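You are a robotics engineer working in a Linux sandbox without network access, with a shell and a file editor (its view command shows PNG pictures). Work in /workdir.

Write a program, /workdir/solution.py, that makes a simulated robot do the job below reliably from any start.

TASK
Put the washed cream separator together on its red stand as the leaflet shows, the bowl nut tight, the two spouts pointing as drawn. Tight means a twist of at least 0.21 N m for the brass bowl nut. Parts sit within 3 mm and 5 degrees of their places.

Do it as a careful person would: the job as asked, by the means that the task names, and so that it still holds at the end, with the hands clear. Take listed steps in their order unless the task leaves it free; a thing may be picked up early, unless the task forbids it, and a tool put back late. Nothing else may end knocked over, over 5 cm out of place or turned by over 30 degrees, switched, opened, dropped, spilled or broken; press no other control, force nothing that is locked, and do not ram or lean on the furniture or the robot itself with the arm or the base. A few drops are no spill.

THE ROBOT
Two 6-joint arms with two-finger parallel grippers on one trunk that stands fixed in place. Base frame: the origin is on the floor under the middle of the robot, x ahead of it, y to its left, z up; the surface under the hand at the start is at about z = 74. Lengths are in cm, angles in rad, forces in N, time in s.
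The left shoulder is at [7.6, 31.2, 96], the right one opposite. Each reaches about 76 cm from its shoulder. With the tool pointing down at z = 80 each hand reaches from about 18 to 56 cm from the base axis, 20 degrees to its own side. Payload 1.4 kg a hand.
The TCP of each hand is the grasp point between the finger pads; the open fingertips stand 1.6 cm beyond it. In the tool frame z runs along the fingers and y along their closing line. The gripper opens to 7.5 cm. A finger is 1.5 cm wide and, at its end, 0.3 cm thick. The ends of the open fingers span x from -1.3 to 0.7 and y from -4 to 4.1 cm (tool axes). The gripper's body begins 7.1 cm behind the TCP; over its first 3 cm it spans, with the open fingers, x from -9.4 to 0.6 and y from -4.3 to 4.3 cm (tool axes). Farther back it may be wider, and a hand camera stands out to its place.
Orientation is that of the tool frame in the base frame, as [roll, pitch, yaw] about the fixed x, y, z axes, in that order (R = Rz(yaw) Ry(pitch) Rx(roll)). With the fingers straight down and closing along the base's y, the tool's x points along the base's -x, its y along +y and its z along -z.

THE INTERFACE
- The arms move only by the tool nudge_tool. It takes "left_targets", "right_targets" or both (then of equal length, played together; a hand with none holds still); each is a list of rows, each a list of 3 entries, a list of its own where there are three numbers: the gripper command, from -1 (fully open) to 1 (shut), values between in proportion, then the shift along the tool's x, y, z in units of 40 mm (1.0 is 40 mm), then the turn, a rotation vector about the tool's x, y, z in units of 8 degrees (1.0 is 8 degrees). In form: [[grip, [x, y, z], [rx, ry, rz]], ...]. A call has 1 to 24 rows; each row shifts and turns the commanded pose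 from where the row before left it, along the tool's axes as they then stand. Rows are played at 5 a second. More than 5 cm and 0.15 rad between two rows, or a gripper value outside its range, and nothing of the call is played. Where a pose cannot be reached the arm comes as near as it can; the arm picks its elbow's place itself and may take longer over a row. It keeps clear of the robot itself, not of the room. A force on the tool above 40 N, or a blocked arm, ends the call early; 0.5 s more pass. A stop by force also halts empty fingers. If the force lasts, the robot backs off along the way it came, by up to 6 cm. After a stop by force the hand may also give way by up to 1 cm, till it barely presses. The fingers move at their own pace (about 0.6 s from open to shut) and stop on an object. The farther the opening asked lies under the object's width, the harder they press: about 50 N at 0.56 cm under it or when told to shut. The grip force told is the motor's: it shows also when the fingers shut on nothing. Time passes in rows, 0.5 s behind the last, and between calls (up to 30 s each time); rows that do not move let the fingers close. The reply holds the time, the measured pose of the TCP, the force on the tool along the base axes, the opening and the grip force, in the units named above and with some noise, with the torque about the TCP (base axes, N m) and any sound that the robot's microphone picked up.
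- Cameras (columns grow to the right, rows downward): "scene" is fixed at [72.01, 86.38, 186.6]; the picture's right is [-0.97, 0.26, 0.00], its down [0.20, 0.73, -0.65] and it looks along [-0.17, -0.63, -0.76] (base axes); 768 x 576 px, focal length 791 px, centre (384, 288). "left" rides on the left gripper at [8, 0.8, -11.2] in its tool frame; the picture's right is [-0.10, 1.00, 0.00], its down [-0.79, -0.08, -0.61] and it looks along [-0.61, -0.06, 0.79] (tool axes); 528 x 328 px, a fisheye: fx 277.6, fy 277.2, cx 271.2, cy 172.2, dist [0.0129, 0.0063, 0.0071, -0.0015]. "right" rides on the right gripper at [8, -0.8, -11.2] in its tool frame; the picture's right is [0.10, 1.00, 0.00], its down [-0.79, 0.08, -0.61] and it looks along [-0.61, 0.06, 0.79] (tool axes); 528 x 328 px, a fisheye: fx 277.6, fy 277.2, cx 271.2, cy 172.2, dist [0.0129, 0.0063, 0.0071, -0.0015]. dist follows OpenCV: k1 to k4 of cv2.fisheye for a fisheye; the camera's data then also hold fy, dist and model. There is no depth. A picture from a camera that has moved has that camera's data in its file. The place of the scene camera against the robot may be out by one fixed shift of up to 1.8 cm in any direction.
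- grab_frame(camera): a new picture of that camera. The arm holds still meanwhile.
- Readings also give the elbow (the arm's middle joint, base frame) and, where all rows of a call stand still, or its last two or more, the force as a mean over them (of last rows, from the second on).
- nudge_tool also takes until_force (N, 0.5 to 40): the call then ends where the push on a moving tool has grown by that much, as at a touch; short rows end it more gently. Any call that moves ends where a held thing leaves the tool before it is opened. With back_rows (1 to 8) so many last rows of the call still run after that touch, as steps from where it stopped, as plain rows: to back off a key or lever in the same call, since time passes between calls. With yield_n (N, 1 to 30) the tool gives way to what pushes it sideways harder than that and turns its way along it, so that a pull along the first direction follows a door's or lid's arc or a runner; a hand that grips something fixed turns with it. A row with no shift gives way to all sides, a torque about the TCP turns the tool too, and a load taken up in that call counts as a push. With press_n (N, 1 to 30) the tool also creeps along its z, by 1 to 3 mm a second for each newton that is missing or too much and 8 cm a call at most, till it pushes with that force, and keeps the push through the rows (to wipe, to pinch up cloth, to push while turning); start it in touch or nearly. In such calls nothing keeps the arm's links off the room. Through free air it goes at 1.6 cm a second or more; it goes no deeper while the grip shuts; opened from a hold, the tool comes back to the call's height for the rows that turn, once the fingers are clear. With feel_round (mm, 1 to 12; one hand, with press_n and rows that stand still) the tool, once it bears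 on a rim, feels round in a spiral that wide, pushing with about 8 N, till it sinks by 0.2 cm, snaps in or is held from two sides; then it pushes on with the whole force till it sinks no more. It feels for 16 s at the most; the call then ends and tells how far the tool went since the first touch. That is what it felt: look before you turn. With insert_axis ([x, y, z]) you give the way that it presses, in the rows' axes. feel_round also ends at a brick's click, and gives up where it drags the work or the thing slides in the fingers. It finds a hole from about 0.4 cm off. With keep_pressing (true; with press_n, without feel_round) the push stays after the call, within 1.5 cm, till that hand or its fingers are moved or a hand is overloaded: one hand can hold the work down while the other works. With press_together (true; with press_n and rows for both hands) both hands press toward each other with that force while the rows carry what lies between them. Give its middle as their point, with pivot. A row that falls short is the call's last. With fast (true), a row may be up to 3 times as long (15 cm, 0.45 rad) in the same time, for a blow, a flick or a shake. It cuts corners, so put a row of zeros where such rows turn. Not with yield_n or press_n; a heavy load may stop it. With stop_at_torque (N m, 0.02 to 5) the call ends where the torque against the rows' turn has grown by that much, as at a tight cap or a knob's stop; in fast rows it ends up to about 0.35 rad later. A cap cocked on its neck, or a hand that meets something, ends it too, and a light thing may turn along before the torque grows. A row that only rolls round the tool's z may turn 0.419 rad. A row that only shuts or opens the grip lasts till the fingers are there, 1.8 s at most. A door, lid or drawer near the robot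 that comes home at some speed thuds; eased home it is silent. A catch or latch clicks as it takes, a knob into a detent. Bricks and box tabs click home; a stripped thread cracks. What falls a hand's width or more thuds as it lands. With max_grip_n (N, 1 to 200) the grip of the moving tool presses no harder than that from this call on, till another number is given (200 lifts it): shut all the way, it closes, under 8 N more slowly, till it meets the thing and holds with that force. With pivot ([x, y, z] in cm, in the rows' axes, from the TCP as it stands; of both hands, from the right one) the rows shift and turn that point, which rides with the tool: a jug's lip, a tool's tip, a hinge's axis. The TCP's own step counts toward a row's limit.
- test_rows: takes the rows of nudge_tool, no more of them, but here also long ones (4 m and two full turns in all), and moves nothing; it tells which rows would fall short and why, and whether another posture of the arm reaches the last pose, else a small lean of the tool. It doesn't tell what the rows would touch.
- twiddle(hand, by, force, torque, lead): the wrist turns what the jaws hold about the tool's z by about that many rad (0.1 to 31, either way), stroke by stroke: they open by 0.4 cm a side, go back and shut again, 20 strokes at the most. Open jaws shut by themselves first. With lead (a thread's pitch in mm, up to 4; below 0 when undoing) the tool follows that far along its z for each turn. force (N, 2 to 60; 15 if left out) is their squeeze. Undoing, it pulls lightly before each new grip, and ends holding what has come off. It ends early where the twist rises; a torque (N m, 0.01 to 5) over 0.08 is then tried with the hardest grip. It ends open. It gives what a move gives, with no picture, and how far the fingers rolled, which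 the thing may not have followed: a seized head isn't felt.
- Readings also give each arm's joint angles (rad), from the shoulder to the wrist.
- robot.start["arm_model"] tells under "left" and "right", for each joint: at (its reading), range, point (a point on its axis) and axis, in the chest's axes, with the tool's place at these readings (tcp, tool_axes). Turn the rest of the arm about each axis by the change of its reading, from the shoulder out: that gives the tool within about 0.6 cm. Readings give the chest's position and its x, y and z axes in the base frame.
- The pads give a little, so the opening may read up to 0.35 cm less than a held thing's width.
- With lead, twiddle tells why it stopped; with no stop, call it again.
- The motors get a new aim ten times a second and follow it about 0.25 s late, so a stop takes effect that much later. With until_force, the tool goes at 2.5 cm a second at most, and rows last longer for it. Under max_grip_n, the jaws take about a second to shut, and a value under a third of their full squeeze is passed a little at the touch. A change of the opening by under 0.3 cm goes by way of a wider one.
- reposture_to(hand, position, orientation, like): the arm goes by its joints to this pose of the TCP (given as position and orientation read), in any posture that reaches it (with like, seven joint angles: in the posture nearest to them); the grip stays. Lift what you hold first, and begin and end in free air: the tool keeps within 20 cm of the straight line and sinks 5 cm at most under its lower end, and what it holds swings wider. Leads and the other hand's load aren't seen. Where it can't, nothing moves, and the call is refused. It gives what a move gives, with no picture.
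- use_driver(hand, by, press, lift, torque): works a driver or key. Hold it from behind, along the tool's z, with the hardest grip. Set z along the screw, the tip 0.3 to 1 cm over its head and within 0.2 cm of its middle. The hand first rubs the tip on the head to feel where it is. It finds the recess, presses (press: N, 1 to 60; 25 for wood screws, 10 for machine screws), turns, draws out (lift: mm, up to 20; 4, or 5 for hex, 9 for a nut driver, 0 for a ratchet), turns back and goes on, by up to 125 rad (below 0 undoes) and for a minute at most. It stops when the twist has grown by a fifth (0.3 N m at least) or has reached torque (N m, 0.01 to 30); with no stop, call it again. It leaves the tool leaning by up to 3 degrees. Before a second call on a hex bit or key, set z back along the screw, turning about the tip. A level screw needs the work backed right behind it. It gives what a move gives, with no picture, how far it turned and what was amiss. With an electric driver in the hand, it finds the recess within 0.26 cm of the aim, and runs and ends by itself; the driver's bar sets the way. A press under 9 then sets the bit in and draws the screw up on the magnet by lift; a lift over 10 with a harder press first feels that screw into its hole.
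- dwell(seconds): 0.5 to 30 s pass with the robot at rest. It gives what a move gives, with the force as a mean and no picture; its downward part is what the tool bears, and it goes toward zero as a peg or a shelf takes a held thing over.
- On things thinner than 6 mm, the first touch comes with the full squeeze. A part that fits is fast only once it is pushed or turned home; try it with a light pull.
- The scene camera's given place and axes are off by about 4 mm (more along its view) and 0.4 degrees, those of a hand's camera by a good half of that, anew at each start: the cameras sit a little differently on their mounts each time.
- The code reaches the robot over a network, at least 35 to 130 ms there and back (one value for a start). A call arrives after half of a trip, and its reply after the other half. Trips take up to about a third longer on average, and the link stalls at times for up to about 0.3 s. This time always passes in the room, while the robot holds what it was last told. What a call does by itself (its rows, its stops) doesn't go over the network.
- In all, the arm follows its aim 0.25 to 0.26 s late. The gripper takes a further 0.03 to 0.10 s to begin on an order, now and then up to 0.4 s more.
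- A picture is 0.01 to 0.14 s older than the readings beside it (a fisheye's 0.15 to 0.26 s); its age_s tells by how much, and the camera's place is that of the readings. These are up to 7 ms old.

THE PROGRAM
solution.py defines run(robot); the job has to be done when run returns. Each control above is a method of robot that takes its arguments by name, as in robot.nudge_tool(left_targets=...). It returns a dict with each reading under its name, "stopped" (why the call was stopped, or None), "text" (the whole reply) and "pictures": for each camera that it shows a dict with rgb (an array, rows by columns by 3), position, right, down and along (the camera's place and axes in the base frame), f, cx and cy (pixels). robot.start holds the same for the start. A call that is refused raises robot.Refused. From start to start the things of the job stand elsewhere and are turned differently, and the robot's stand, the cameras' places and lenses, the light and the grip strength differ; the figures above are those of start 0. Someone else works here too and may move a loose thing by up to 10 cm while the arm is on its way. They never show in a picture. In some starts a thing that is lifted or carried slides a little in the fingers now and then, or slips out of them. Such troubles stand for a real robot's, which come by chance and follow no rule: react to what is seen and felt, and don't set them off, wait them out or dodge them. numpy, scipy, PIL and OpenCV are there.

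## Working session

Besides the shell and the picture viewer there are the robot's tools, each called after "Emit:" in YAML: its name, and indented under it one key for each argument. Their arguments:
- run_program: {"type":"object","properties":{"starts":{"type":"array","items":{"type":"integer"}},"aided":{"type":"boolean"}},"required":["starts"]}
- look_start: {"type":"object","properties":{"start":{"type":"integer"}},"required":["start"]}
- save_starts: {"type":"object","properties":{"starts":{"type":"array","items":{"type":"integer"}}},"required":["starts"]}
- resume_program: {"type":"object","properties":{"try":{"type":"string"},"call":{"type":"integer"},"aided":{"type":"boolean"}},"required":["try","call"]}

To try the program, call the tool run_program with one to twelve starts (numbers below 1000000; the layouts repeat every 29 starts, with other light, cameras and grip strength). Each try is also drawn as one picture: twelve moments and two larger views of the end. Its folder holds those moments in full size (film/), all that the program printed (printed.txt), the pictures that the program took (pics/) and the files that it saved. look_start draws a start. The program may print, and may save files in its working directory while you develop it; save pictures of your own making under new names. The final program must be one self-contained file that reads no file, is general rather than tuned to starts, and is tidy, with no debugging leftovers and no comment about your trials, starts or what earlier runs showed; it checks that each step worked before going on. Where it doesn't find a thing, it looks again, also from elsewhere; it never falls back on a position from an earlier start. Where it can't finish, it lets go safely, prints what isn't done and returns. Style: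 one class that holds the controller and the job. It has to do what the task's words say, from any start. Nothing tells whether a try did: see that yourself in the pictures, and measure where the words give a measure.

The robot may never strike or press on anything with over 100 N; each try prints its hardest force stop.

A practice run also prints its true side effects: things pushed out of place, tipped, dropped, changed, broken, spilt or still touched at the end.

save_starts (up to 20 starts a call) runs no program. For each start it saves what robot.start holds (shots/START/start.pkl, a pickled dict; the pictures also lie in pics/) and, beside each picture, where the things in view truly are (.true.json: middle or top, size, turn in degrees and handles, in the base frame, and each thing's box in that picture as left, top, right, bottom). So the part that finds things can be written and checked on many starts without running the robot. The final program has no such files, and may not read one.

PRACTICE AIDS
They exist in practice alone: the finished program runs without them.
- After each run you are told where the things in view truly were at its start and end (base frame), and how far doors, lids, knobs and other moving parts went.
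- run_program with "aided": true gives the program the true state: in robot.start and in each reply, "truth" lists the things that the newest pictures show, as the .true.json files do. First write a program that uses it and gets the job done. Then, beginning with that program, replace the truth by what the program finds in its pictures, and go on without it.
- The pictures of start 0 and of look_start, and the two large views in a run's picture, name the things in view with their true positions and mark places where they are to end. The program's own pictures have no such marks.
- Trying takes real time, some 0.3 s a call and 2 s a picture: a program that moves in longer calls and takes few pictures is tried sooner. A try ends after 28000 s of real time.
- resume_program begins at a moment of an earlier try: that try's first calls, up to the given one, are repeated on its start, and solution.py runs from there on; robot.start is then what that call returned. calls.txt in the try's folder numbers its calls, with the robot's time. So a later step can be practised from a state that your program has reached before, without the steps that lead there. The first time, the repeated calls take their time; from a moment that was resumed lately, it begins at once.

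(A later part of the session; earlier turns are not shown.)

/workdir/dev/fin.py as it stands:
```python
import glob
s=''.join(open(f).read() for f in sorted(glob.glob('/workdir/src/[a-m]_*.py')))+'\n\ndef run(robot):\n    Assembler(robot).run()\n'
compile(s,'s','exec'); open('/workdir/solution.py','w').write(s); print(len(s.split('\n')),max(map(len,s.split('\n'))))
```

Emit:
run_program:
  starts: [18,47,76,105,134,163,26,55,84,0,30,41]
  aided: true

```text
start 18: the program ran to its end; ended at 84 s after 36 calls; force stops 0; side effects: none; picture: runs/040_start18/film.png
truly, at the start (base frame, cm): bowl base middle [57.7, -36.1, 78.4], turned -136.0 degrees; black sealing ring middle [33.3, -29.5, 75.6], turned -128.0 degrees; disc holder middle [54.8, -46.9, 76.3], turned 150.0 degrees; silver disc middle [56.3, 0.1, 77.7], turned -131.0 degrees; silver disc middle [50.8, -6.2, 77.7], turned -131.0 degrees; silver disc middle [39.8, -18.9, 77.7], turned -131.0 degrees; silver disc middle [62.6, -5.4, 77.7], turned -131.0 degrees; silver disc middle [57.1, -11.7, 77.7], turned -131.0 degrees; silver disc middle [51.6, -18.1, 77.7], turned -131.0 degrees; brass disc middle [45.3, -12.6, 78.2], turned -131.0 degrees; bowl hood middle [66.9, -41.1, 77.0], turned -59.0 degrees; white milk spout middle [78.9, -34.4, 77.3], turned 138.0 degrees; yellow cream spout middle [18.1, -49.7, 76.0], turned -52.0 degrees; blue float chamber middle [42.7, -60.3, 75.8], turned -77.0 degrees; orange float middle [27.2, -39.4, 75.0], turned -66.0 degrees; milk tank middle [29.0, -72.1, 78.2], turned -135.0 degrees
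truly, at the end (base frame, cm): bowl base middle [57.7, -36.1, 78.4], turned -136.0 degrees; black sealing ring middle [33.3, -29.5, 75.6], turned -128.0 degrees; disc holder middle [54.8, -46.9, 76.3], turned 150.0 degrees; silver disc middle [56.3, 0.1, 77.7], turned -131.0 degrees; silver disc middle [50.8, -6.2, 77.7], turned -131.0 degrees; silver disc middle [39.8, -18.9, 77.7], turned -131.0 degrees; silver disc middle [62.6, -5.4, 77.7], turned -131.0 degrees; silver disc middle [57.1, -11.7, 77.7], turned -131.0 degrees; silver disc middle [51.6, -18.1, 77.7], turned -131.0 degrees; brass disc middle [45.3, -12.6, 78.2], turned -131.0 degrees; bowl hood middle [66.9, -41.1, 77.0], turned -59.0 degrees; white milk spout middle [78.9, -34.4, 77.3], turned 138.0 degrees; yellow cream spout middle [18.1, -49.7, 76.0], turned -52.0 degrees; blue float chamber middle [42.7, -60.3, 75.8], turned -77.0 degrees; orange float middle [27.2, -39.4, 75.0], turned -66.0 degrees; milk tank middle [29.0, -72.1, 78.2], turned -135.0 degrees
missing {} 21
['yellow spout(16.25 -48.05 74.00) yaw-51.4±0.6 TRUE(0.10 0.60 -0.00) tilt0 yaw-52.0']
calls 36 real 128 cpu 16 MB 220

start 47: the program ran to its end; ended at 74 s after 36 calls; force stops 0; side effects: none; picture: runs/040_start47/film.png
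truly, at the start (base frame, cm): bowl base middle [57.7, -36.1, 78.4], turned -136.0 degrees; black sealing ring middle [33.3, -29.5, 75.6], turned -128.0 degrees; disc holder middle [54.8, -46.9, 76.3], turned 150.0 degrees; silver disc middle [56.3, 0.1, 77.7], turned -131.0 degrees; silver disc middle [50.8, -6.2, 77.7], turned -131.0 degrees; silver disc middle [39.8, -18.9, 77.7], turned -131.0 degrees; silver disc middle [62.6, -5.4, 77.7], turned -131.0 degrees; silver disc middle [57.1, -11.7, 77.7], turned -131.0 degrees; silver disc middle [51.6, -18.1, 77.7], turned -131.0 degrees; brass disc middle [45.3, -12.6, 78.2], turned -131.0 degrees; bowl hood middle [66.9, -41.1, 77.0], turned -59.0 degrees; white milk spout middle [78.9, -34.4, 77.3], turned 138.0 degrees; yellow cream spout middle [18.1, -49.7, 76.0], turned -52.0 degrees; blue float chamber middle [42.7, -60.3, 75.8], turned -77.0 degrees; orange float middle [27.2, -39.4, 75.0], turned -66.0 degrees; milk tank middle [29.0, -72.1, 78.2], turned -135.0 degrees
truly, at the end (base frame, cm): bowl base middle [57.7, -36.1, 78.4], turned -136.0 degrees; black sealing ring middle [33.3, -29.5, 75.6], turned -128.0 degrees; disc holder middle [54.8, -46.9, 76.3], turned 150.0 degrees; silver disc middle [56.3, 0.1, 77.7], turned -131.0 degrees; silver disc middle [50.8, -6.2, 77.7], turned -131.0 degrees; silver disc middle [39.8, -18.9, 77.7], turned -131.0 degrees; silver disc middle [62.6, -5.4, 77.7], turned -131.0 degrees; silver disc middle [57.1, -11.7, 77.7], turned -131.0 degrees; silver disc middle [51.6, -18.1, 77.7], turned -131.0 degrees; brass disc middle [45.3, -12.6, 78.2], turned -131.0 degrees; bowl hood middle [66.9, -41.1, 77.0], turned -59.0 degrees; white milk spout middle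 [78.9, -34.4, 77.3], turned 138.0 degrees; yellow cream spout middle [18.1, -49.7, 76.0], turned -52.0 degrees; blue float chamber middle [42.7, -60.3, 75.8], turned -77.0 degrees; orange float middle [27.2, -39.4, 75.0], turned -66.0 degrees; milk tank middle [29.0, -72.1, 78.2], turned -135.0 degrees
missing {} 35
['yellow spout(17.04 -47.90 74.00) yaw-51.3±0.6 TRUE(-0.70 0.44 -0.00) tilt0 yaw-52.0']
calls 36 real 127 cpu 14 MB 300

start 76: the program ran to its end; ended at 76 s after 37 calls; force stops 0; side effects: none; picture: runs/040_start76/film.png
truly, at the start (base frame, cm): bowl base middle [57.7, -36.1, 78.4], turned -136.0 degrees; black sealing ring middle [33.3, -29.5, 75.6], turned -128.0 degrees; disc holder middle [54.8, -46.9, 76.3], turned 150.0 degrees; silver disc middle [56.3, 0.1, 77.7], turned -131.0 degrees; silver disc middle [50.8, -6.2, 77.7], turned -131.0 degrees; silver disc middle [39.8, -18.9, 77.7], turned -131.0 degrees; silver disc middle [62.6, -5.4, 77.7], turned -131.0 degrees; silver disc middle [57.1, -11.7, 77.7], turned -131.0 degrees; silver disc middle [51.6, -18.1, 77.7], turned -131.0 degrees; brass disc middle [45.3, -12.6, 78.2], turned -131.0 degrees; bowl hood middle [66.9, -41.1, 77.0], turned -59.0 degrees; white milk spout middle [78.9, -34.4, 77.3], turned 138.0 degrees; yellow cream spout middle [18.1, -49.7, 76.0], turned -52.0 degrees; blue float chamber middle [42.7, -60.3, 75.8], turned -77.0 degrees; orange float middle [27.2, -39.4, 75.0], turned -66.0 degrees; milk tank middle [29.0, -72.1, 78.2], turned -135.0 degrees
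truly, at the end (base frame, cm): bowl base middle [57.7, -36.1, 78.4], turned -136.0 degrees; black sealing ring middle [33.3, -29.5, 75.6], turned -128.0 degrees; disc holder middle [54.8, -46.9, 76.3], turned 150.0 degrees; silver disc middle [56.3, 0.1, 77.7], turned -131.0 degrees; silver disc middle [50.8, -6.2, 77.7], turned -131.0 degrees; silver disc middle [39.8, -18.9, 77.7], turned -131.0 degrees; silver disc middle [62.6, -5.4, 77.7], turned -131.0 degrees; silver disc middle [57.1, -11.7, 77.7], turned -131.0 degrees; silver disc middle [51.6, -18.1, 77.7], turned -131.0 degrees; brass disc middle [45.3, -12.6, 78.2], turned -131.0 degrees; bowl hood middle [66.9, -41.1, 77.0], turned -59.0 degrees; white milk spout middle [78.9, -34.4, 77.3], turned 138.0 degrees; yellow cream spout middle [18.1, -49.7, 76.0], turned -52.0 degrees; blue float chamber middle [42.7, -60.3, 75.8], turned -77.0 degrees; orange float middle [27.2, -39.4, 75.0], turned -66.0 degrees; milk tank middle [29.0, -72.1, 78.2], turned -135.0 degrees
missing {} 36
['yellow spout(16.44 -47.41 74.00) yaw-51.0±0.6 TRUE(-0.09 -0.05 0.00) tilt0 yaw-52.0']
calls 37 real 126 cpu 13 MB 298

start 105: the program ran to its end; ended at 72 s after 36 calls; force stops 0; side effects: none; picture: runs/040_start105/film.png
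truly, at the start (base frame, cm): bowl base middle [57.7, -36.1, 78.4], turned -136.0 degrees; black sealing ring middle [33.3, -29.5, 75.6], turned -128.0 degrees; disc holder middle [54.8, -46.9, 76.3], turned 150.0 degrees; silver disc middle [56.3, 0.1, 77.7], turned -131.0 degrees; silver disc middle [50.8, -6.2, 77.7], turned -131.0 degrees; silver disc middle [39.8, -18.9, 77.7], turned -131.0 degrees; silver disc middle [62.6, -5.4, 77.7], turned -131.0 degrees; silver disc middle [57.1, -11.7, 77.7], turned -131.0 degrees; silver disc middle [51.6, -18.1, 77.7], turned -131.0 degrees; brass disc middle [45.3, -12.6, 78.2], turned -131.0 degrees; bowl hood middle [66.9, -41.1, 77.0], turned -59.0 degrees; white milk spout middle [78.9, -34.4, 77.3], turned 138.0 degrees; yellow cream spout middle [18.1, -49.7, 76.0], turned -52.0 degrees; blue float chamber middle [42.7, -60.3, 75.8], turned -77.0 degrees; orange float middle [27.2, -39.4, 75.0], turned -66.0 degrees; milk tank middle [29.0, -72.1, 78.2], turned -135.0 degrees
truly, at the end (base frame, cm): bowl base middle [57.7, -36.1, 78.4], turned -136.0 degrees; black sealing ring middle [33.3, -29.5, 75.6], turned -128.0 degrees; disc holder middle [54.8, -46.9, 76.3], turned 150.0 degrees; silver disc middle [56.3, 0.1, 77.7], turned -131.0 degrees; silver disc middle [50.8, -6.2, 77.7], turned -131.0 degrees; silver disc middle [39.8, -18.9, 77.7], turned -131.0 degrees; silver disc middle [62.6, -5.4, 77.7], turned -131.0 degrees; silver disc middle [57.1, -11.7, 77.7], turned -131.0 degrees; silver disc middle [51.6, -18.1, 77.7], turned -131.0 degrees; brass disc middle [45.3, -12.6, 78.2], turned -131.0 degrees; bowl hood middle [66.9, -41.1, 77.0], turned -59.0 degrees; white milk spout middle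 [78.9, -34.4, 77.3], turned 138.0 degrees; yellow cream spout middle [18.1, -49.7, 76.0], turned -52.0 degrees; blue float chamber middle [42.7, -60.3, 75.8], turned -77.0 degrees; orange float middle [27.2, -39.4, 75.0], turned -66.0 degrees; milk tank middle [29.0, -72.1, 78.2], turned -135.0 degrees
missing {} 35
['yellow spout(16.22 -47.19 74.00) yaw-51.7±0.7 TRUE(0.12 -0.26 -0.00) tilt0 yaw-52.0']
calls 36 real 107 cpu 10 MB 286

start 134: the program ran to its end; ended at 78 s after 37 calls; force stops 0; side effects: none; picture: runs/040_start134/film.png
truly, at the start (base frame, cm): bowl base middle [57.7, -36.1, 78.4], turned -136.0 degrees; black sealing ring middle [33.3, -29.5, 75.6], turned -128.0 degrees; disc holder middle [54.8, -46.9, 76.3], turned 150.0 degrees; silver disc middle [56.3, 0.1, 77.7], turned -131.0 degrees; silver disc middle [50.8, -6.2, 77.7], turned -131.0 degrees; silver disc middle [39.8, -18.9, 77.7], turned -131.0 degrees; silver disc middle [62.6, -5.4, 77.7], turned -131.0 degrees; silver disc middle [57.1, -11.7, 77.7], turned -131.0 degrees; silver disc middle [51.6, -18.1, 77.7], turned -131.0 degrees; brass disc middle [45.3, -12.6, 78.2], turned -131.0 degrees; bowl hood middle [66.9, -41.1, 77.0], turned -59.0 degrees; white milk spout middle [78.9, -34.4, 77.3], turned 138.0 degrees; yellow cream spout middle [18.1, -49.7, 76.0], turned -52.0 degrees; blue float chamber middle [42.7, -60.3, 75.8], turned -77.0 degrees; orange float middle [27.2, -39.4, 75.0], turned -66.0 degrees; milk tank middle [29.0, -72.1, 78.2], turned -135.0 degrees
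truly, at the end (base frame, cm): bowl base middle [57.7, -36.1, 78.4], turned -136.0 degrees; black sealing ring middle [33.3, -29.5, 75.6], turned -128.0 degrees; disc holder middle [54.8, -46.9, 76.3], turned 150.0 degrees; silver disc middle [56.3, 0.1, 77.7], turned -131.0 degrees; silver disc middle [50.8, -6.2, 77.7], turned -131.0 degrees; silver disc middle [39.8, -18.9, 77.7], turned -131.0 degrees; silver disc middle [62.6, -5.4, 77.7], turned -131.0 degrees; silver disc middle [57.1, -11.7, 77.7], turned -131.0 degrees; silver disc middle [51.6, -18.1, 77.7], turned -131.0 degrees; brass disc middle [45.3, -12.6, 78.2], turned -131.0 degrees; bowl hood middle [66.9, -41.1, 77.0], turned -59.0 degrees; white milk spout middle [78.9, -34.4, 77.3], turned 138.0 degrees; yellow cream spout middle [18.1, -49.7, 76.0], turned -52.0 degrees; blue float chamber middle [42.7, -60.3, 75.8], turned -77.0 degrees; orange float middle [27.2, -39.4, 75.0], turned -66.0 degrees; milk tank middle [29.0, -72.1, 78.2], turned -135.0 degrees
missing {} 36
['yellow spout(16.43 -47.69 74.00) yaw-51.3±0.6 TRUE(-0.08 0.24 -0.00) tilt0 yaw-52.0']
calls 37 real 114 cpu 11 MB 298

start 163: the program ran to its end; ended at 74 s after 36 calls; force stops 0; side effects: none; picture: runs/040_start163/film.png
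truly, at the start (base frame, cm): bowl base middle [57.7, -36.1, 78.4], turned -136.0 degrees; black sealing ring middle [33.3, -29.5, 75.6], turned -128.0 degrees; disc holder middle [54.8, -46.9, 76.3], turned 150.0 degrees; silver disc middle [56.3, 0.1, 77.7], turned -131.0 degrees; silver disc middle [50.8, -6.2, 77.7], turned -131.0 degrees; silver disc middle [39.8, -18.9, 77.7], turned -131.0 degrees; silver disc middle [62.6, -5.4, 77.7], turned -131.0 degrees; silver disc middle [57.1, -11.7, 77.7], turned -131.0 degrees; silver disc middle [51.6, -18.1, 77.7], turned -131.0 degrees; brass disc middle [45.3, -12.6, 78.2], turned -131.0 degrees; bowl hood middle [66.9, -41.1, 77.0], turned -59.0 degrees; white milk spout middle [78.9, -34.4, 77.3], turned 138.0 degrees; yellow cream spout middle [18.1, -49.7, 76.0], turned -52.0 degrees; blue float chamber middle [42.7, -60.3, 75.8], turned -77.0 degrees; orange float middle [27.2, -39.4, 75.0], turned -66.0 degrees; milk tank middle [29.0, -72.1, 78.2], turned -135.0 degrees
truly, at the end (base frame, cm): bowl base middle [57.7, -36.1, 78.4], turned -136.0 degrees; black sealing ring middle [33.3, -29.5, 75.6], turned -128.0 degrees; disc holder middle [54.8, -46.9, 76.3], turned 150.0 degrees; silver disc middle [56.3, 0.1, 77.7], turned -131.0 degrees; silver disc middle [50.8, -6.2, 77.7], turned -131.0 degrees; silver disc middle [39.8, -18.9, 77.7], turned -131.0 degrees; silver disc middle [62.6, -5.4, 77.7], turned -131.0 degrees; silver disc middle [57.1, -11.7, 77.7], turned -131.0 degrees; silver disc middle [51.6, -18.1, 77.7], turned -131.0 degrees; brass disc middle [45.3, -12.6, 78.2], turned -131.0 degrees; bowl hood middle [66.9, -41.1, 77.0], turned -59.0 degrees; white milk spout middle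 [78.9, -34.4, 77.3], turned 138.0 degrees; yellow cream spout middle [18.1, -49.7, 76.0], turned -52.0 degrees; blue float chamber middle [42.7, -60.3, 75.8], turned -77.0 degrees; orange float middle [27.2, -39.4, 75.0], turned -66.0 degrees; milk tank middle [29.0, -72.1, 78.2], turned -135.0 degrees
missing {} 35
['yellow spout(15.89 -47.28 74.00) yaw-51.3±0.6 TRUE(0.45 -0.17 0.00) tilt0 yaw-52.0']
calls 36 real 102 cpu 12 MB 298

start 26: the program ran to its end; ended at 74 s after 35 calls; force stops 0; side effects: none; picture: runs/040_start26/film.png
truly, at the start (base frame, cm): bowl base middle [51.7, -46.8, 78.4], turned -5.0 degrees; black sealing ring middle [27.1, -22.3, 75.6], turned -131.0 degrees; disc holder middle [20.4, -28.3, 76.3], turned -143.0 degrees; silver disc middle [53.6, 3.0, 77.7], turned -134.0 degrees; silver disc middle [47.8, -3.1, 77.7], turned -134.0 degrees; silver disc middle [36.2, -15.2, 77.7], turned -134.0 degrees; silver disc middle [59.7, -2.8, 77.7], turned -134.0 degrees; silver disc middle [53.9, -8.9, 77.7], turned -134.0 degrees; silver disc middle [48.1, -14.9, 77.7], turned -134.0 degrees; brass disc middle [42.0, -9.1, 78.2], turned -134.0 degrees; bowl hood middle [60.3, -38.4, 77.0], turned -134.0 degrees; white milk spout middle [65.4, -20.6, 77.3], turned -20.0 degrees; yellow cream spout middle [16.4, -48.0, 76.0], turned -172.0 degrees; blue float chamber middle [37.6, -55.4, 75.8], turned -21.0 degrees; orange float middle [26.0, -36.2, 75.0], turned -38.0 degrees; milk tank middle [28.4, -73.7, 78.2], turned -134.0 degrees
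truly, at the end (base frame, cm): bowl base middle [51.7, -46.8, 78.4], turned -5.0 degrees; black sealing ring middle [27.1, -22.3, 75.6], turned -131.0 degrees; disc holder middle [20.4, -28.3, 76.3], turned -143.0 degrees; silver disc middle [53.6, 3.0, 77.7], turned -134.0 degrees; silver disc middle [47.8, -3.1, 77.7], turned -134.0 degrees; silver disc middle [36.2, -15.2, 77.7], turned -134.0 degrees; silver disc middle [59.7, -2.8, 77.7], turned -134.0 degrees; silver disc middle [53.9, -8.9, 77.7], turned -134.0 degrees; silver disc middle [48.1, -14.9, 77.7], turned -134.0 degrees; brass disc middle [42.0, -9.1, 78.2], turned -134.0 degrees; bowl hood middle [60.3, -38.4, 77.0], turned -134.0 degrees; white milk spout middle [65.4, -20.6, 77.3], turned -20.0 degrees; yellow cream spout middle [16.4, -48.0, 76.0], turned -172.0 degrees; blue float chamber middle [37.6, -55.4, 75.8], turned -21.0 degrees; orange float middle [26.0, -36.2, 75.0], turned -38.0 degrees; milk tank middle [28.4, -73.7, 78.2], turned -134.0 degrees
missing {} 20
['yellow spout(19.28 -47.85 73.99) yaw-171.9±0.7 TRUE(-0.05 0.25 0.01) tilt0 yaw-172.0']
calls 35 real 101 cpu 14 MB 222

start 55: the program ran to its end; ended at 71 s after 36 calls; force stops 0; side effects: none; picture: runs/040_start55/film.png
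truly, at the start (base frame, cm): bowl base middle [51.7, -46.8, 78.4], turned -5.0 degrees; black sealing ring middle [27.1, -22.3, 75.6], turned -131.0 degrees; disc holder middle [20.4, -28.3, 76.3], turned -143.0 degrees; silver disc middle [53.6, 3.0, 77.7], turned -134.0 degrees; silver disc middle [47.8, -3.1, 77.7], turned -134.0 degrees; silver disc middle [36.2, -15.2, 77.7], turned -134.0 degrees; silver disc middle [59.7, -2.8, 77.7], turned -134.0 degrees; silver disc middle [53.9, -8.9, 77.7], turned -134.0 degrees; silver disc middle [48.1, -14.9, 77.7], turned -134.0 degrees; brass disc middle [42.0, -9.1, 78.2], turned -134.0 degrees; bowl hood middle [60.3, -38.4, 77.0], turned -134.0 degrees; white milk spout middle [65.4, -20.6, 77.3], turned -20.0 degrees; yellow cream spout middle [16.4, -48.0, 76.0], turned -172.0 degrees; blue float chamber middle [37.6, -55.4, 75.8], turned -21.0 degrees; orange float middle [26.0, -36.2, 75.0], turned -38.0 degrees; milk tank middle [28.4, -73.7, 78.2], turned -134.0 degrees
truly, at the end (base frame, cm): bowl base middle [51.7, -46.8, 78.4], turned -5.0 degrees; black sealing ring middle [27.1, -22.3, 75.6], turned -131.0 degrees; disc holder middle [20.4, -28.3, 76.3], turned -143.0 degrees; silver disc middle [53.6, 3.0, 77.7], turned -134.0 degrees; silver disc middle [47.8, -3.1, 77.7], turned -134.0 degrees; silver disc middle [36.2, -15.2, 77.7], turned -134.0 degrees; silver disc middle [59.7, -2.8, 77.7], turned -134.0 degrees; silver disc middle [53.9, -8.9, 77.7], turned -134.0 degrees; silver disc middle [48.1, -14.9, 77.7], turned -134.0 degrees; brass disc middle [42.0, -9.1, 78.2], turned -134.0 degrees; bowl hood middle [60.3, -38.4, 77.0], turned -134.0 degrees; white milk spout middle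 [65.4, -20.6, 77.3], turned -20.0 degrees; yellow cream spout middle [16.4, -48.0, 76.0], turned -172.0 degrees; blue float chamber middle [37.6, -55.4, 75.8], turned -21.0 degrees; orange float middle [26.0, -36.2, 75.0], turned -38.0 degrees; milk tank middle [28.4, -73.7, 78.2], turned -134.0 degrees
missing {} 35
['yellow spout(18.77 -47.59 74.00) yaw-172.1±0.6 TRUE(0.46 -0.01 -0.00) tilt0 yaw-172.0']
calls 36 real 113 cpu 13 MB 304

start 84: the program ran to its end; ended at 72 s after 35 calls; force stops 0; side effects: none; picture: runs/040_start84/film.png
truly, at the start (base frame, cm): bowl base middle [51.7, -46.8, 78.4], turned -5.0 degrees; black sealing ring middle [27.1, -22.3, 75.6], turned -131.0 degrees; disc holder middle [20.4, -28.3, 76.3], turned -143.0 degrees; silver disc middle [53.6, 3.0, 77.7], turned -134.0 degrees; silver disc middle [47.8, -3.1, 77.7], turned -134.0 degrees; silver disc middle [36.2, -15.2, 77.7], turned -134.0 degrees; silver disc middle [59.7, -2.8, 77.7], turned -134.0 degrees; silver disc middle [53.9, -8.9, 77.7], turned -134.0 degrees; silver disc middle [48.1, -14.9, 77.7], turned -134.0 degrees; brass disc middle [42.0, -9.1, 78.2], turned -134.0 degrees; bowl hood middle [60.3, -38.4, 77.0], turned -134.0 degrees; white milk spout middle [65.4, -20.6, 77.3], turned -20.0 degrees; yellow cream spout middle [16.4, -48.0, 76.0], turned -172.0 degrees; blue float chamber middle [37.6, -55.4, 75.8], turned -21.0 degrees; orange float middle [26.0, -36.2, 75.0], turned -38.0 degrees; milk tank middle [28.4, -73.7, 78.2], turned -134.0 degrees
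truly, at the end (base frame, cm): bowl base middle [51.7, -46.8, 78.4], turned -5.0 degrees; black sealing ring middle [27.1, -22.3, 75.6], turned -131.0 degrees; disc holder middle [20.4, -28.3, 76.3], turned -143.0 degrees; silver disc middle [53.6, 3.0, 77.7], turned -134.0 degrees; silver disc middle [47.8, -3.1, 77.7], turned -134.0 degrees; silver disc middle [36.2, -15.2, 77.7], turned -134.0 degrees; silver disc middle [59.7, -2.8, 77.7], turned -134.0 degrees; silver disc middle [53.9, -8.9, 77.7], turned -134.0 degrees; silver disc middle [48.1, -14.9, 77.7], turned -134.0 degrees; brass disc middle [42.0, -9.1, 78.2], turned -134.0 degrees; bowl hood middle [60.3, -38.4, 77.0], turned -134.0 degrees; white milk spout middle [65.4, -20.6, 77.3], turned -20.0 degrees; yellow cream spout middle [16.4, -48.0, 76.0], turned -172.0 degrees; blue float chamber middle [37.6, -55.4, 75.8], turned -21.0 degrees; orange float middle [26.0, -36.2, 75.0], turned -38.0 degrees; milk tank middle [28.4, -73.7, 78.2], turned -134.0 degrees
missing {} 20
['yellow spout(18.88 -47.74 74.00) yaw-172.1±0.6 TRUE(0.34 0.13 0.00) tilt0 yaw-172.0']
calls 35 real 117 cpu 11 MB 220

start 0: the program ran to its end; ended at 82 s after 38 calls; force stops 0; side effects: none; picture: runs/040_start0/film.png
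truly, at the start (base frame, cm): bowl base middle [60.8, -3.6, 78.4], turned -39.0 degrees; black sealing ring middle [37.8, 6.0, 75.6], turned -128.0 degrees; disc holder middle [23.9, -1.3, 76.3], turned -116.0 degrees; silver disc middle [62.1, 31.7, 77.7], turned -137.0 degrees; silver disc middle [55.9, 26.0, 77.7], turned -137.0 degrees; silver disc middle [43.7, 14.5, 77.7], turned -137.0 degrees; silver disc middle [67.8, 25.6, 77.7], turned -137.0 degrees; silver disc middle [61.7, 19.8, 77.7], turned -137.0 degrees; silver disc middle [55.6, 14.1, 77.7], turned -137.0 degrees; brass disc middle [49.8, 20.2, 78.2], turned -137.0 degrees; bowl hood middle [66.2, -15.8, 77.0], turned -55.0 degrees; white milk spout middle [76.1, 5.9, 77.3], turned 99.0 degrees; yellow cream spout middle [27.4, -15.3, 76.0], turned 51.0 degrees; blue float chamber middle [51.4, -24.9, 75.8], turned 50.0 degrees; orange float middle [34.2, -36.3, 75.0], turned 149.0 degrees; milk tank middle [38.1, -53.7, 78.2], turned -45.0 degrees
truly, at the end (base frame, cm): bowl base middle [60.8, -3.6, 78.4], turned -39.0 degrees; black sealing ring middle [37.8, 6.0, 75.6], turned -128.0 degrees; disc holder middle [23.9, -1.3, 76.3], turned -116.0 degrees; silver disc middle [62.1, 31.7, 77.7], turned -137.0 degrees; silver disc middle [55.9, 26.0, 77.7], turned -137.0 degrees; silver disc middle [43.7, 14.5, 77.7], turned -137.0 degrees; silver disc middle [67.8, 25.6, 77.7], turned -137.0 degrees; silver disc middle [61.7, 19.8, 77.7], turned -137.0 degrees; silver disc middle [55.6, 14.1, 77.7], turned -137.0 degrees; brass disc middle [49.8, 20.2, 78.2], turned -137.0 degrees; bowl hood middle [66.2, -15.8, 77.0], turned -55.0 degrees; white milk spout middle [76.1, 5.9, 77.3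], turned 99.0 degrees; yellow cream spout middle [27.4, -15.3, 76.0], turned 51.0 degrees; blue float chamber middle [51.4, -24.9, 75.8], turned 50.0 degrees; orange float middle [34.2, -36.3, 75.0], turned 149.0 degrees; milk tank middle [38.1, -53.7, 78.2], turned -45.0 degrees
missing {} 22
['yellow spout(25.31 -17.48 74.01) yaw50.4±0.6 TRUE(0.29 -0.03 -0.01) tilt0 yaw51.0']
calls 38 real 118 cpu 16 MB 216

start 30: the program ran to its end; ended at 82 s after 38 calls; force stops 0; side effects: none; picture: runs/040_start30/film.png
truly, at the start (base frame, cm): bowl base middle [52.8, 20.6, 78.4], turned -69.0 degrees; black sealing ring middle [34.7, 3.7, 75.6], turned -95.0 degrees; disc holder middle [36.7, -8.0, 76.3], turned -74.0 degrees; silver disc middle [30.1, 38.8, 77.7], turned -81.0 degrees; silver disc middle [31.4, 30.5, 77.7], turned -81.0 degrees; silver disc middle [34.0, 13.9, 77.7], turned -81.0 degrees; silver disc middle [38.4, 40.1, 77.7], turned -81.0 degrees; silver disc middle [39.7, 31.8, 77.7], turned -81.0 degrees; silver disc middle [41.0, 23.5, 77.7], turned -81.0 degrees; brass disc middle [32.7, 22.2, 78.2], turned -81.0 degrees; bowl hood middle [65.1, 17.1, 77.0], turned 23.0 degrees; white milk spout middle [62.0, 37.0, 77.3], turned -15.0 degrees; yellow cream spout middle [35.0, -27.2, 76.0], turned 85.0 degrees; blue float chamber middle [64.1, 3.0, 75.8], turned 9.0 degrees; orange float middle [50.0, -11.3, 75.0], turned -92.0 degrees; milk tank middle [57.6, -27.8, 78.2], turned -55.0 degrees
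truly, at the end (base frame, cm): bowl base middle [52.8, 20.6, 78.4], turned -69.0 degrees; black sealing ring middle [34.7, 3.7, 75.6], turned -95.0 degrees; disc holder middle [36.7, -8.0, 76.3], turned -74.0 degrees; silver disc middle [30.1, 38.8, 77.7], turned -81.0 degrees; silver disc middle [31.4, 30.5, 77.7], turned -81.0 degrees; silver disc middle [34.0, 13.9, 77.7], turned -81.0 degrees; silver disc middle [38.4, 40.1, 77.7], turned -81.0 degrees; silver disc middle [39.7, 31.8, 77.7], turned -81.0 degrees; silver disc middle [41.0, 23.5, 77.7], turned -81.0 degrees; brass disc middle [32.7, 22.2, 78.2], turned -81.0 degrees; bowl hood middle [65.1, 17.1, 77.0], turned 23.0 degrees; white milk spout middle [62.0, 37.0, 77.3], turned -15.0 degrees; yellow cream spout middle [35.0, -27.2, 76.0], turned 85.0 degrees; blue float chamber middle [64.1, 3.0, 75.8], turned 9.0 degrees; orange float middle [50.0, -11.3, 75.0], turned -92.0 degrees; milk tank middle [57.6, -27.8, 78.2], turned -55.0 degrees
missing {} 22
['yellow spout(34.67 -29.30 74.01) yaw85.0±0.7 TRUE(0.08 -0.74 -0.01) tilt0 yaw85.0']
calls 38 real 107 cpu 10 MB 227

start 41: the program ran to its end; ended at 82 s after 37 calls; force stops 0; side effects: none; picture: runs/040_start41/film.png
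truly, at the start (base frame, cm): bowl base middle [62.4, 24.4, 78.4], turned 68.0 degrees; black sealing ring middle [43.7, 10.0, 75.6], turned -81.0 degrees; disc holder middle [40.2, -7.8, 76.3], turned -114.0 degrees; silver disc middle [43.3, 45.6, 77.7], turned -92.0 degrees; silver disc middle [42.9, 37.2, 77.7], turned -92.0 degrees; silver disc middle [42.3, 20.4, 77.7], turned -92.0 degrees; silver disc middle [51.7, 45.3, 77.7], turned -92.0 degrees; silver disc middle [51.3, 36.9, 77.7], turned -92.0 degrees; silver disc middle [51.0, 28.5, 77.7], turned -92.0 degrees; brass disc middle [42.6, 28.8, 78.2], turned -92.0 degrees; bowl hood middle [73.4, 17.6, 77.0], turned 158.0 degrees; white milk spout middle [79.7, 37.9, 77.3], turned -146.0 degrees; yellow cream spout middle [44.9, -26.1, 76.0], turned 51.0 degrees; blue float chamber middle [65.6, -7.4, 75.8], turned 121.0 degrees; orange float middle [51.8, -5.7, 75.0], turned -59.0 degrees; milk tank middle [71.5, -25.5, 78.2], turned -90.0 degrees
truly, at the end (base frame, cm): bowl base middle [62.4, 24.4, 78.4], turned 68.0 degrees; black sealing ring middle [43.7, 10.0, 75.6], turned -81.0 degrees; disc holder middle [40.2, -7.8, 76.3], turned -114.0 degrees; silver disc middle [43.3, 45.6, 77.7], turned -92.0 degrees; silver disc middle [42.9, 37.2, 77.7], turned -92.0 degrees; silver disc middle [42.3, 20.4, 77.7], turned -92.0 degrees; silver disc middle [51.7, 45.3, 77.7], turned -92.0 degrees; silver disc middle [51.3, 36.9, 77.7], turned -92.0 degrees; silver disc middle [51.0, 28.5, 77.7], turned -92.0 degrees; brass disc middle [42.6, 28.8, 78.2], turned -92.0 degrees; bowl hood middle [73.4, 17.6, 77.0], turned 158.0 degrees; white milk spout middle [79.7, 37.9, 77.3], turned -146.0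 degrees; yellow cream spout middle [44.9, -26.1, 76.0], turned 51.0 degrees; blue float chamber middle [65.6, -7.4, 75.8], turned 121.0 degrees; orange float middle [51.8, -5.7, 75.0], turned -59.0 degrees; milk tank middle [71.5, -25.5, 78.2], turned -90.0 degrees
missing {} 22
['yellow spout(42.38 -27.81 74.02) yaw50.1±0.7 TRUE(0.73 -0.51 -0.02) tilt0 yaw51.0']
calls 37 real 116 cpu 10 MB 222
```

```bash
cd /workdir/dev; python fin.py; cp ../solution.py ../v/final_b.py; cp -r ../src ../v/src_bak10; python lint.py 2>&1 | tail; diff ../v/final_a.py ../solution.py; wc ../solution.py
```

```text
2127 120
unused sinks in sight_held
unused also in look
unused wishes in approach
unused but in gaps
unused self in around
unused step in set_down
unused step in take_off
unused view in review
never used __init__
lines 2122
665c665
< FLANGE_GRIP = grip(6.9, 7.5, .05, .6, 200)
---
> FLANGE_GRIP, EDGE_GRIP = grip(6.9, 7.5, .05, .6, 200), grip(4.8, 7.5, .05, .6, 14)
703c703,706
< LOOKOUTS = (((0, 22, 24), (-35, 18, 30), (0, 3, 30), (40, 18, 30)), ((15, 30, 12), (-20, 25, 15), (55, 20, 20)))
---
> # Where the hands look from: the swing from the stand's direction, the tilt, and how far short of the stand they stay.
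> OVERVIEW = ((0, 22, 24), (-35, 18, 30), (0, 3, 30), (40, 18, 30))
> OUTWARD = ((15, 30, 12), (-20, 25, 15), (55, 20, 20))
> INWARD = ((-35, -12, None), (10, -12, None), (50, -12, None))
1186c1189
<         """Pictures from each hand, at these swings from the stand's direction, tilts and stand-offs."""
---
>         """Pictures from each hand at these lookouts; one without a stand-off lies close to the arm's root."""
1190c1193
<             way = stands[0] - arm_base(hand)
---
>             way, self.arms[hand].grip = stands[0] - arm_base(hand), -1.0
1193c1196,1197
<                 goal = self.around(hand, swing, np.clip(np.hypot(*way[:2]) - standoff, 27, 45), 101, tilt * DEG)
---
>                 reach, height = (np.clip(np.hypot(*way[:2]) - standoff, 27, 45), 101) if standoff else (20, 95)
>                 goal = self.around(hand, swing, reach, height, tilt * DEG)
1208c1212
<         views += self.look_round(LOOKOUTS[0])
---
>         views += self.look_round(OVERVIEW)
1211a1216,1217
>         if any(map(self.missing, NEEDED)):
>             self.search(self.look_round(INWARD) + [self.look("scene")])
1246c1252
<         for lookouts in (None, *LOOKOUTS):
---
>         for lookouts in (None, OVERVIEW, INWARD, OUTWARD):
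1516c1522,1523
<                 arm.aim, arm.lead = self.reading(hand), np.zeros(6)
---
>                 for halted in HANDS if self.readings["stopped"] else [hand]:  # a stop halts both arms where they are
>                     self.arms[halted].aim, self.arms[halted].lead = self.reading(halted), np.zeros(6)
1904c1911
<             # Fingertips that end short of the bowl's middle get squeezed off, so the arm uses what reach it has left.
---
>             # Where the fingertips end short of the bowl's middle, the arm uses what reach it has left.
1909,1910c1916,1917
<         self.shut(hand, FLANGE_GRIP.force)
<         if abs(self.width(hand) - FLANGE_GRIP.width) > 0.7:
---
>         self.shut(hand, EDGE_GRIP.force)
>         if not EDGE_GRIP.width < self.width(hand) < FLANGE_GRIP.width + 0.4:
1912c1919,1921
<         self.push(hand, -0.5 * UP, until_force=15)
---
>         if self.width(hand) > FLANGE_GRIP.width - 0.4:  # on its near edge, a hard squeeze would wedge them off
>             self.shut(hand, FLANGE_GRIP.force)
>             self.push(hand, -0.5 * UP, until_force=15)
1935c1944
<             if self.width(OTHER[hand]) < FLANGE_GRIP.width - 1.2:
---
>             if self.width(OTHER[hand]) < EDGE_GRIP.width - 1:
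  2126  13595 114465 ../solution.py
```

```bash
cd /workdir; sed -n 1,30p solution.py; echo ...; sed -n 640,760p solution.py
```

```text
"""Puts the cream separator together on its red stand.

Every part is a turned shape of known profile. Its outline is fitted to the edges in the
pictures, and one Kalman filter holds the places of the parts together with the errors of
the arms and cameras. Lengths are in cm, angles in rad; poses are 4 x 4 matrices.
"""
from collections import Counter
from copy import copy
from functools import partial
from itertools import product
from types import SimpleNamespace as Record

import cv2
import numpy as np
from scipy.spatial import ConvexHull
from scipy.spatial.distance import cdist
from scipy.spatial.transform import Rotation

UP = np.array([0.0, 0.0, 1.0])
DEG = np.pi / 180
TABLE = 74.0
HANDS = ("left", "right")
SIDE = {"left": 1, "right": -1}
OTHER = {"left": "right", "right": "left"}
SPOT_GRID = (60, 140)
SPOTS = np.mgrid[20:80, -80:60, TABLE:TABLE + 1].reshape(3, -1).T


# ---------------------------------------------------------------- poses

...
    """A way to hold a part: across its middle, or by its wall at the given radius.

    The fingertips end floor above the part's foot, and the pads bear band above them.
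    Tilted by more than steepest, the hand's camera sees too little of the part.
    """
    return Record(width=width, opening=opening, floor=floor, band=band, force=force, wall=wall, slant=slant,
                  steepest=steepest, dislike=dislike)


DISC_GRIPS = (grip(5.35, 7, -.6, .7, 12), grip(5.3, 7, .05, .15, 8, dislike=3))
GRIPS = {
    "base": (grip(1.2, 4, 2.2, 1.4, 200), grip(1.2, 4, 5.6, 1.4, 200)),
    "ring": (grip(6.5, 7.5, .05, .3, 12, steepest=46 * DEG),),
    "holder": (grip(1.78, 4.5, 2.1, 1.1, 20),),
    "silver disc": DISC_GRIPS,
    "brass disc": DISC_GRIPS,
    "hood": (grip(6.4, 7.5, .8, 1, 25), grip(3.38, 5.5, 5.2, .45, 25, dislike=0.3)),
    "nut": (grip(2.86, 4.4, .42, .6, 20),),
    "white spout": (grip(.32, 1.5, 5.1, .9, 200, wall=5.64), grip(.32, 4, 5.55, .6, 200, wall=5.64, dislike=6)),
    "yellow spout": (grip(.32, 2, 1.9, 1.2, 200, wall=5.64), grip(.32, 4, 2.95, .6, 200, wall=5.64, dislike=6)),
    "chamber": (grip(.32, 2, 1.7, 1.1, 200, wall=5.64), grip(.32, 4, 2.55, .6, 200, wall=5.64, dislike=6)),
    "float": (grip(5.2, 6.6, .85, .65, 15),),
    "tank": (grip(.25, 2.2, 6.2, 1.3, 200, wall=8.25, slant=10.5 * DEG),),
    "plug": (grip(2.16, 4, 7.7, 1, 25, steepest=46 * DEG),),
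}
FLANGE_GRIP, EDGE_GRIP = grip(6.9, 7.5, .05, .6, 200), grip(4.8, 7.5, .05, .6, 14)
FINGERTIP = np.array([0.5, 0.0, 1.6])
NUT_HOME, NUT_PITCH, NUT_TWIST, NUT_GRIP = 15.1, 0.15, 0.42, 54


def fitting(kind, onto, gates, seat, drop=0.0, turn=None, snug=False, rise=0.3):
    """One step of the leaflet. Heights are those of the part's foot over the table.

    At each gate the part begins to pass something; it is let go drop above its seat.
    turn is the direction of its pipe, counted from that of the stand's label.
    A snug part has to be worked into its seat. Seated, it seems to stand too high by rise at the most.
    """
    return Record(kind=kind, onto=onto, gates=gates, seat=seat, drop=drop, turn=turn, snug=snug, rise=rise)


LEAFLET = (
    fitting("base", "stand", (8.8,), 7.8),
    fitting("ring", "base", (16.6, 9.0), 8.6, snug=True),
    fitting("holder", "base", (16.6, 14.8), 9.0, rise=0.36),
    *(fitting("silver disc", "base", (16.6, 14.8, 11.9), 9.0 + 0.385 * n, drop=0.5, rise=0.75) for n in range(1, 7)),
    fitting("brass disc", "base", (16.6, 14.8), 11.7, drop=0.5, rise=0.75),
    fitting("hood", "base", (16.6, 11.8), 9.1),
    fitting("nut", "base", (16.6,), 16.0),
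    fitting("white spout", "stand", (16.6, 7.6), 7.0, drop=0.1, turn=-90 * DEG),
    fitting("yellow spout", "white spout", (16.6, 13.6), 13.0, drop=0.1, turn=90 * DEG),
    fitting("chamber", "yellow spout", (17.0,), 16.4, drop=0.1),
    fitting("float", "chamber", (20.0, 18.1), 17.4, drop=0.1),
    fitting("tank", "chamber", (20.0,), 19.4, drop=0.1),
    fitting("plug", "tank", (27.9, 22.3), 20.4, drop=0.1),
)
NEEDED = Counter(["stand"] + [step.kind for step in LEAFLET])
INNER_PARTS = ("holder", "silver disc", "brass disc")
STACKED_PARTS = ("white spout", "yellow spout", "chamber", "tank")
LARGE_PARTS = (*STACKED_PARTS, "base", "plug")
AWKWARD, IMPOSSIBLE = 3.0, 15.0  # costs of a plan
PATIENCE = 2200  # after so many seconds a step gets only a few tries
TILTS = np.r_[-24, -12, 0:45:5, 45:78:2.5] * DEG
BEARINGS = np.arange(36) * 10 * DEG
# Where the hands look from: the swing from the stand's direction, the tilt, and how far short of the stand they stay.
OVERVIEW = ((0, 22, 24), (-35, 18, 30), (0, 3, 30), (40, 18, 30))
OUTWARD = ((15, 30, 12), (-20, 25, 15), (55, 20, 20))
INWARD = ((-35, -12, None), (10, -12, None), (50, -12, None))


def grip_poses(way, short=0.0, tilts=TILTS):
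    """The tool in a part's frame for each tilt (and side of a wall), stopping short of its middle by so much."""
    slope = np.tan(tilts) + 1e-6
    behind = np.minimum(way.band * slope, 2.2)
    ahead = np.minimum(way.band / np.abs(slope), np.cos(tilts) + (way.band - np.sin(tilts)) * np.tan(42 * DEG - tilts))
    tips = vector((behind - ahead) / 2 + 0.23 * slope * bool(way.wall), 0, np.maximum(-np.sin(tilts), 0) - way.band)
    aside = np.sqrt(max(way.wall ** 2 - short ** 2, 0))
    return np.concatenate([pose([-short, side * aside, way.floor + way.band], spin([-side * way.slant, 0, 0]))
                           @ pose(tips, tool_axes(0, tilts)) @ pose(-FINGERTIP)
                           for side in ((-1, 1) if way.wall else (0,))])


def lift_for(thing):
    """How far a thing has to rise to come clear of what it lies on."""
    if thing.fitted:
        return thing.fitted.gates[0] + 2 - thing.fitted.seat
    return max(RESTS[thing.kind].height - LOOKS[thing.kind].foot + 1 if thing.kind in RESTS else 0, 2.5)


class Mishap(Exception):
    """A step went wrong and has to be tried again."""


class Unfinished(Exception):
    """The job cannot be finished."""


# ---------------------------------------------------------------- the robot and its job

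# The filter's state: for each arm its joint errors, the tilt of its root, the error of its camera's
# mount, a slack that changes from place to place, and how far a held part has slid in its fingers;
# then the fixed camera's error; then the places of the things.
ARM_SPREAD = np.r_[[1.0 * DEG] * 3, [3 * DEG] * 3, 0, .003, .003, .012, .012, 0, [2.0] * 3, [.4 * DEG] * 3,
                   [.25] * 3, [.3 * DEG] * 3, [.08] * 3, [.13 * DEG] * 3, [0] * 6]
SHIFT, ROOT, MOUNT, SLACK, SLIDE = slice(12, 15), slice(15, 18), slice(18, 24), slice(24, 30), slice(30, 36)
STATE = {"left": slice(0, 36), "right": slice(36, 72), "scene": slice(72, 78)}
SLIDE_SPREAD = np.array([0.2, 0.12, 0.2, 2 * DEG, 4 * DEG, 2 * DEG])
SCENE_SPREAD = np.r_[[1.0] * 3, [.45 * DEG] * 3]


class Assembler:
    """Finds the parts, moves the arms and puts the separator together."""

    def __init__(self, robot):
        self.robot = robot
        self.readings = robot.start
        self.state = np.zeros(STATE["scene"].stop)
        self.spread = np.diag(np.r_[ARM_SPREAD, ARM_SPREAD, SCENE_SPREAD] ** 2)
        self.things = []
        self.rests = []
        self.failures = []
        self.bare_table = np.zeros(len(SPOTS), bool)
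```

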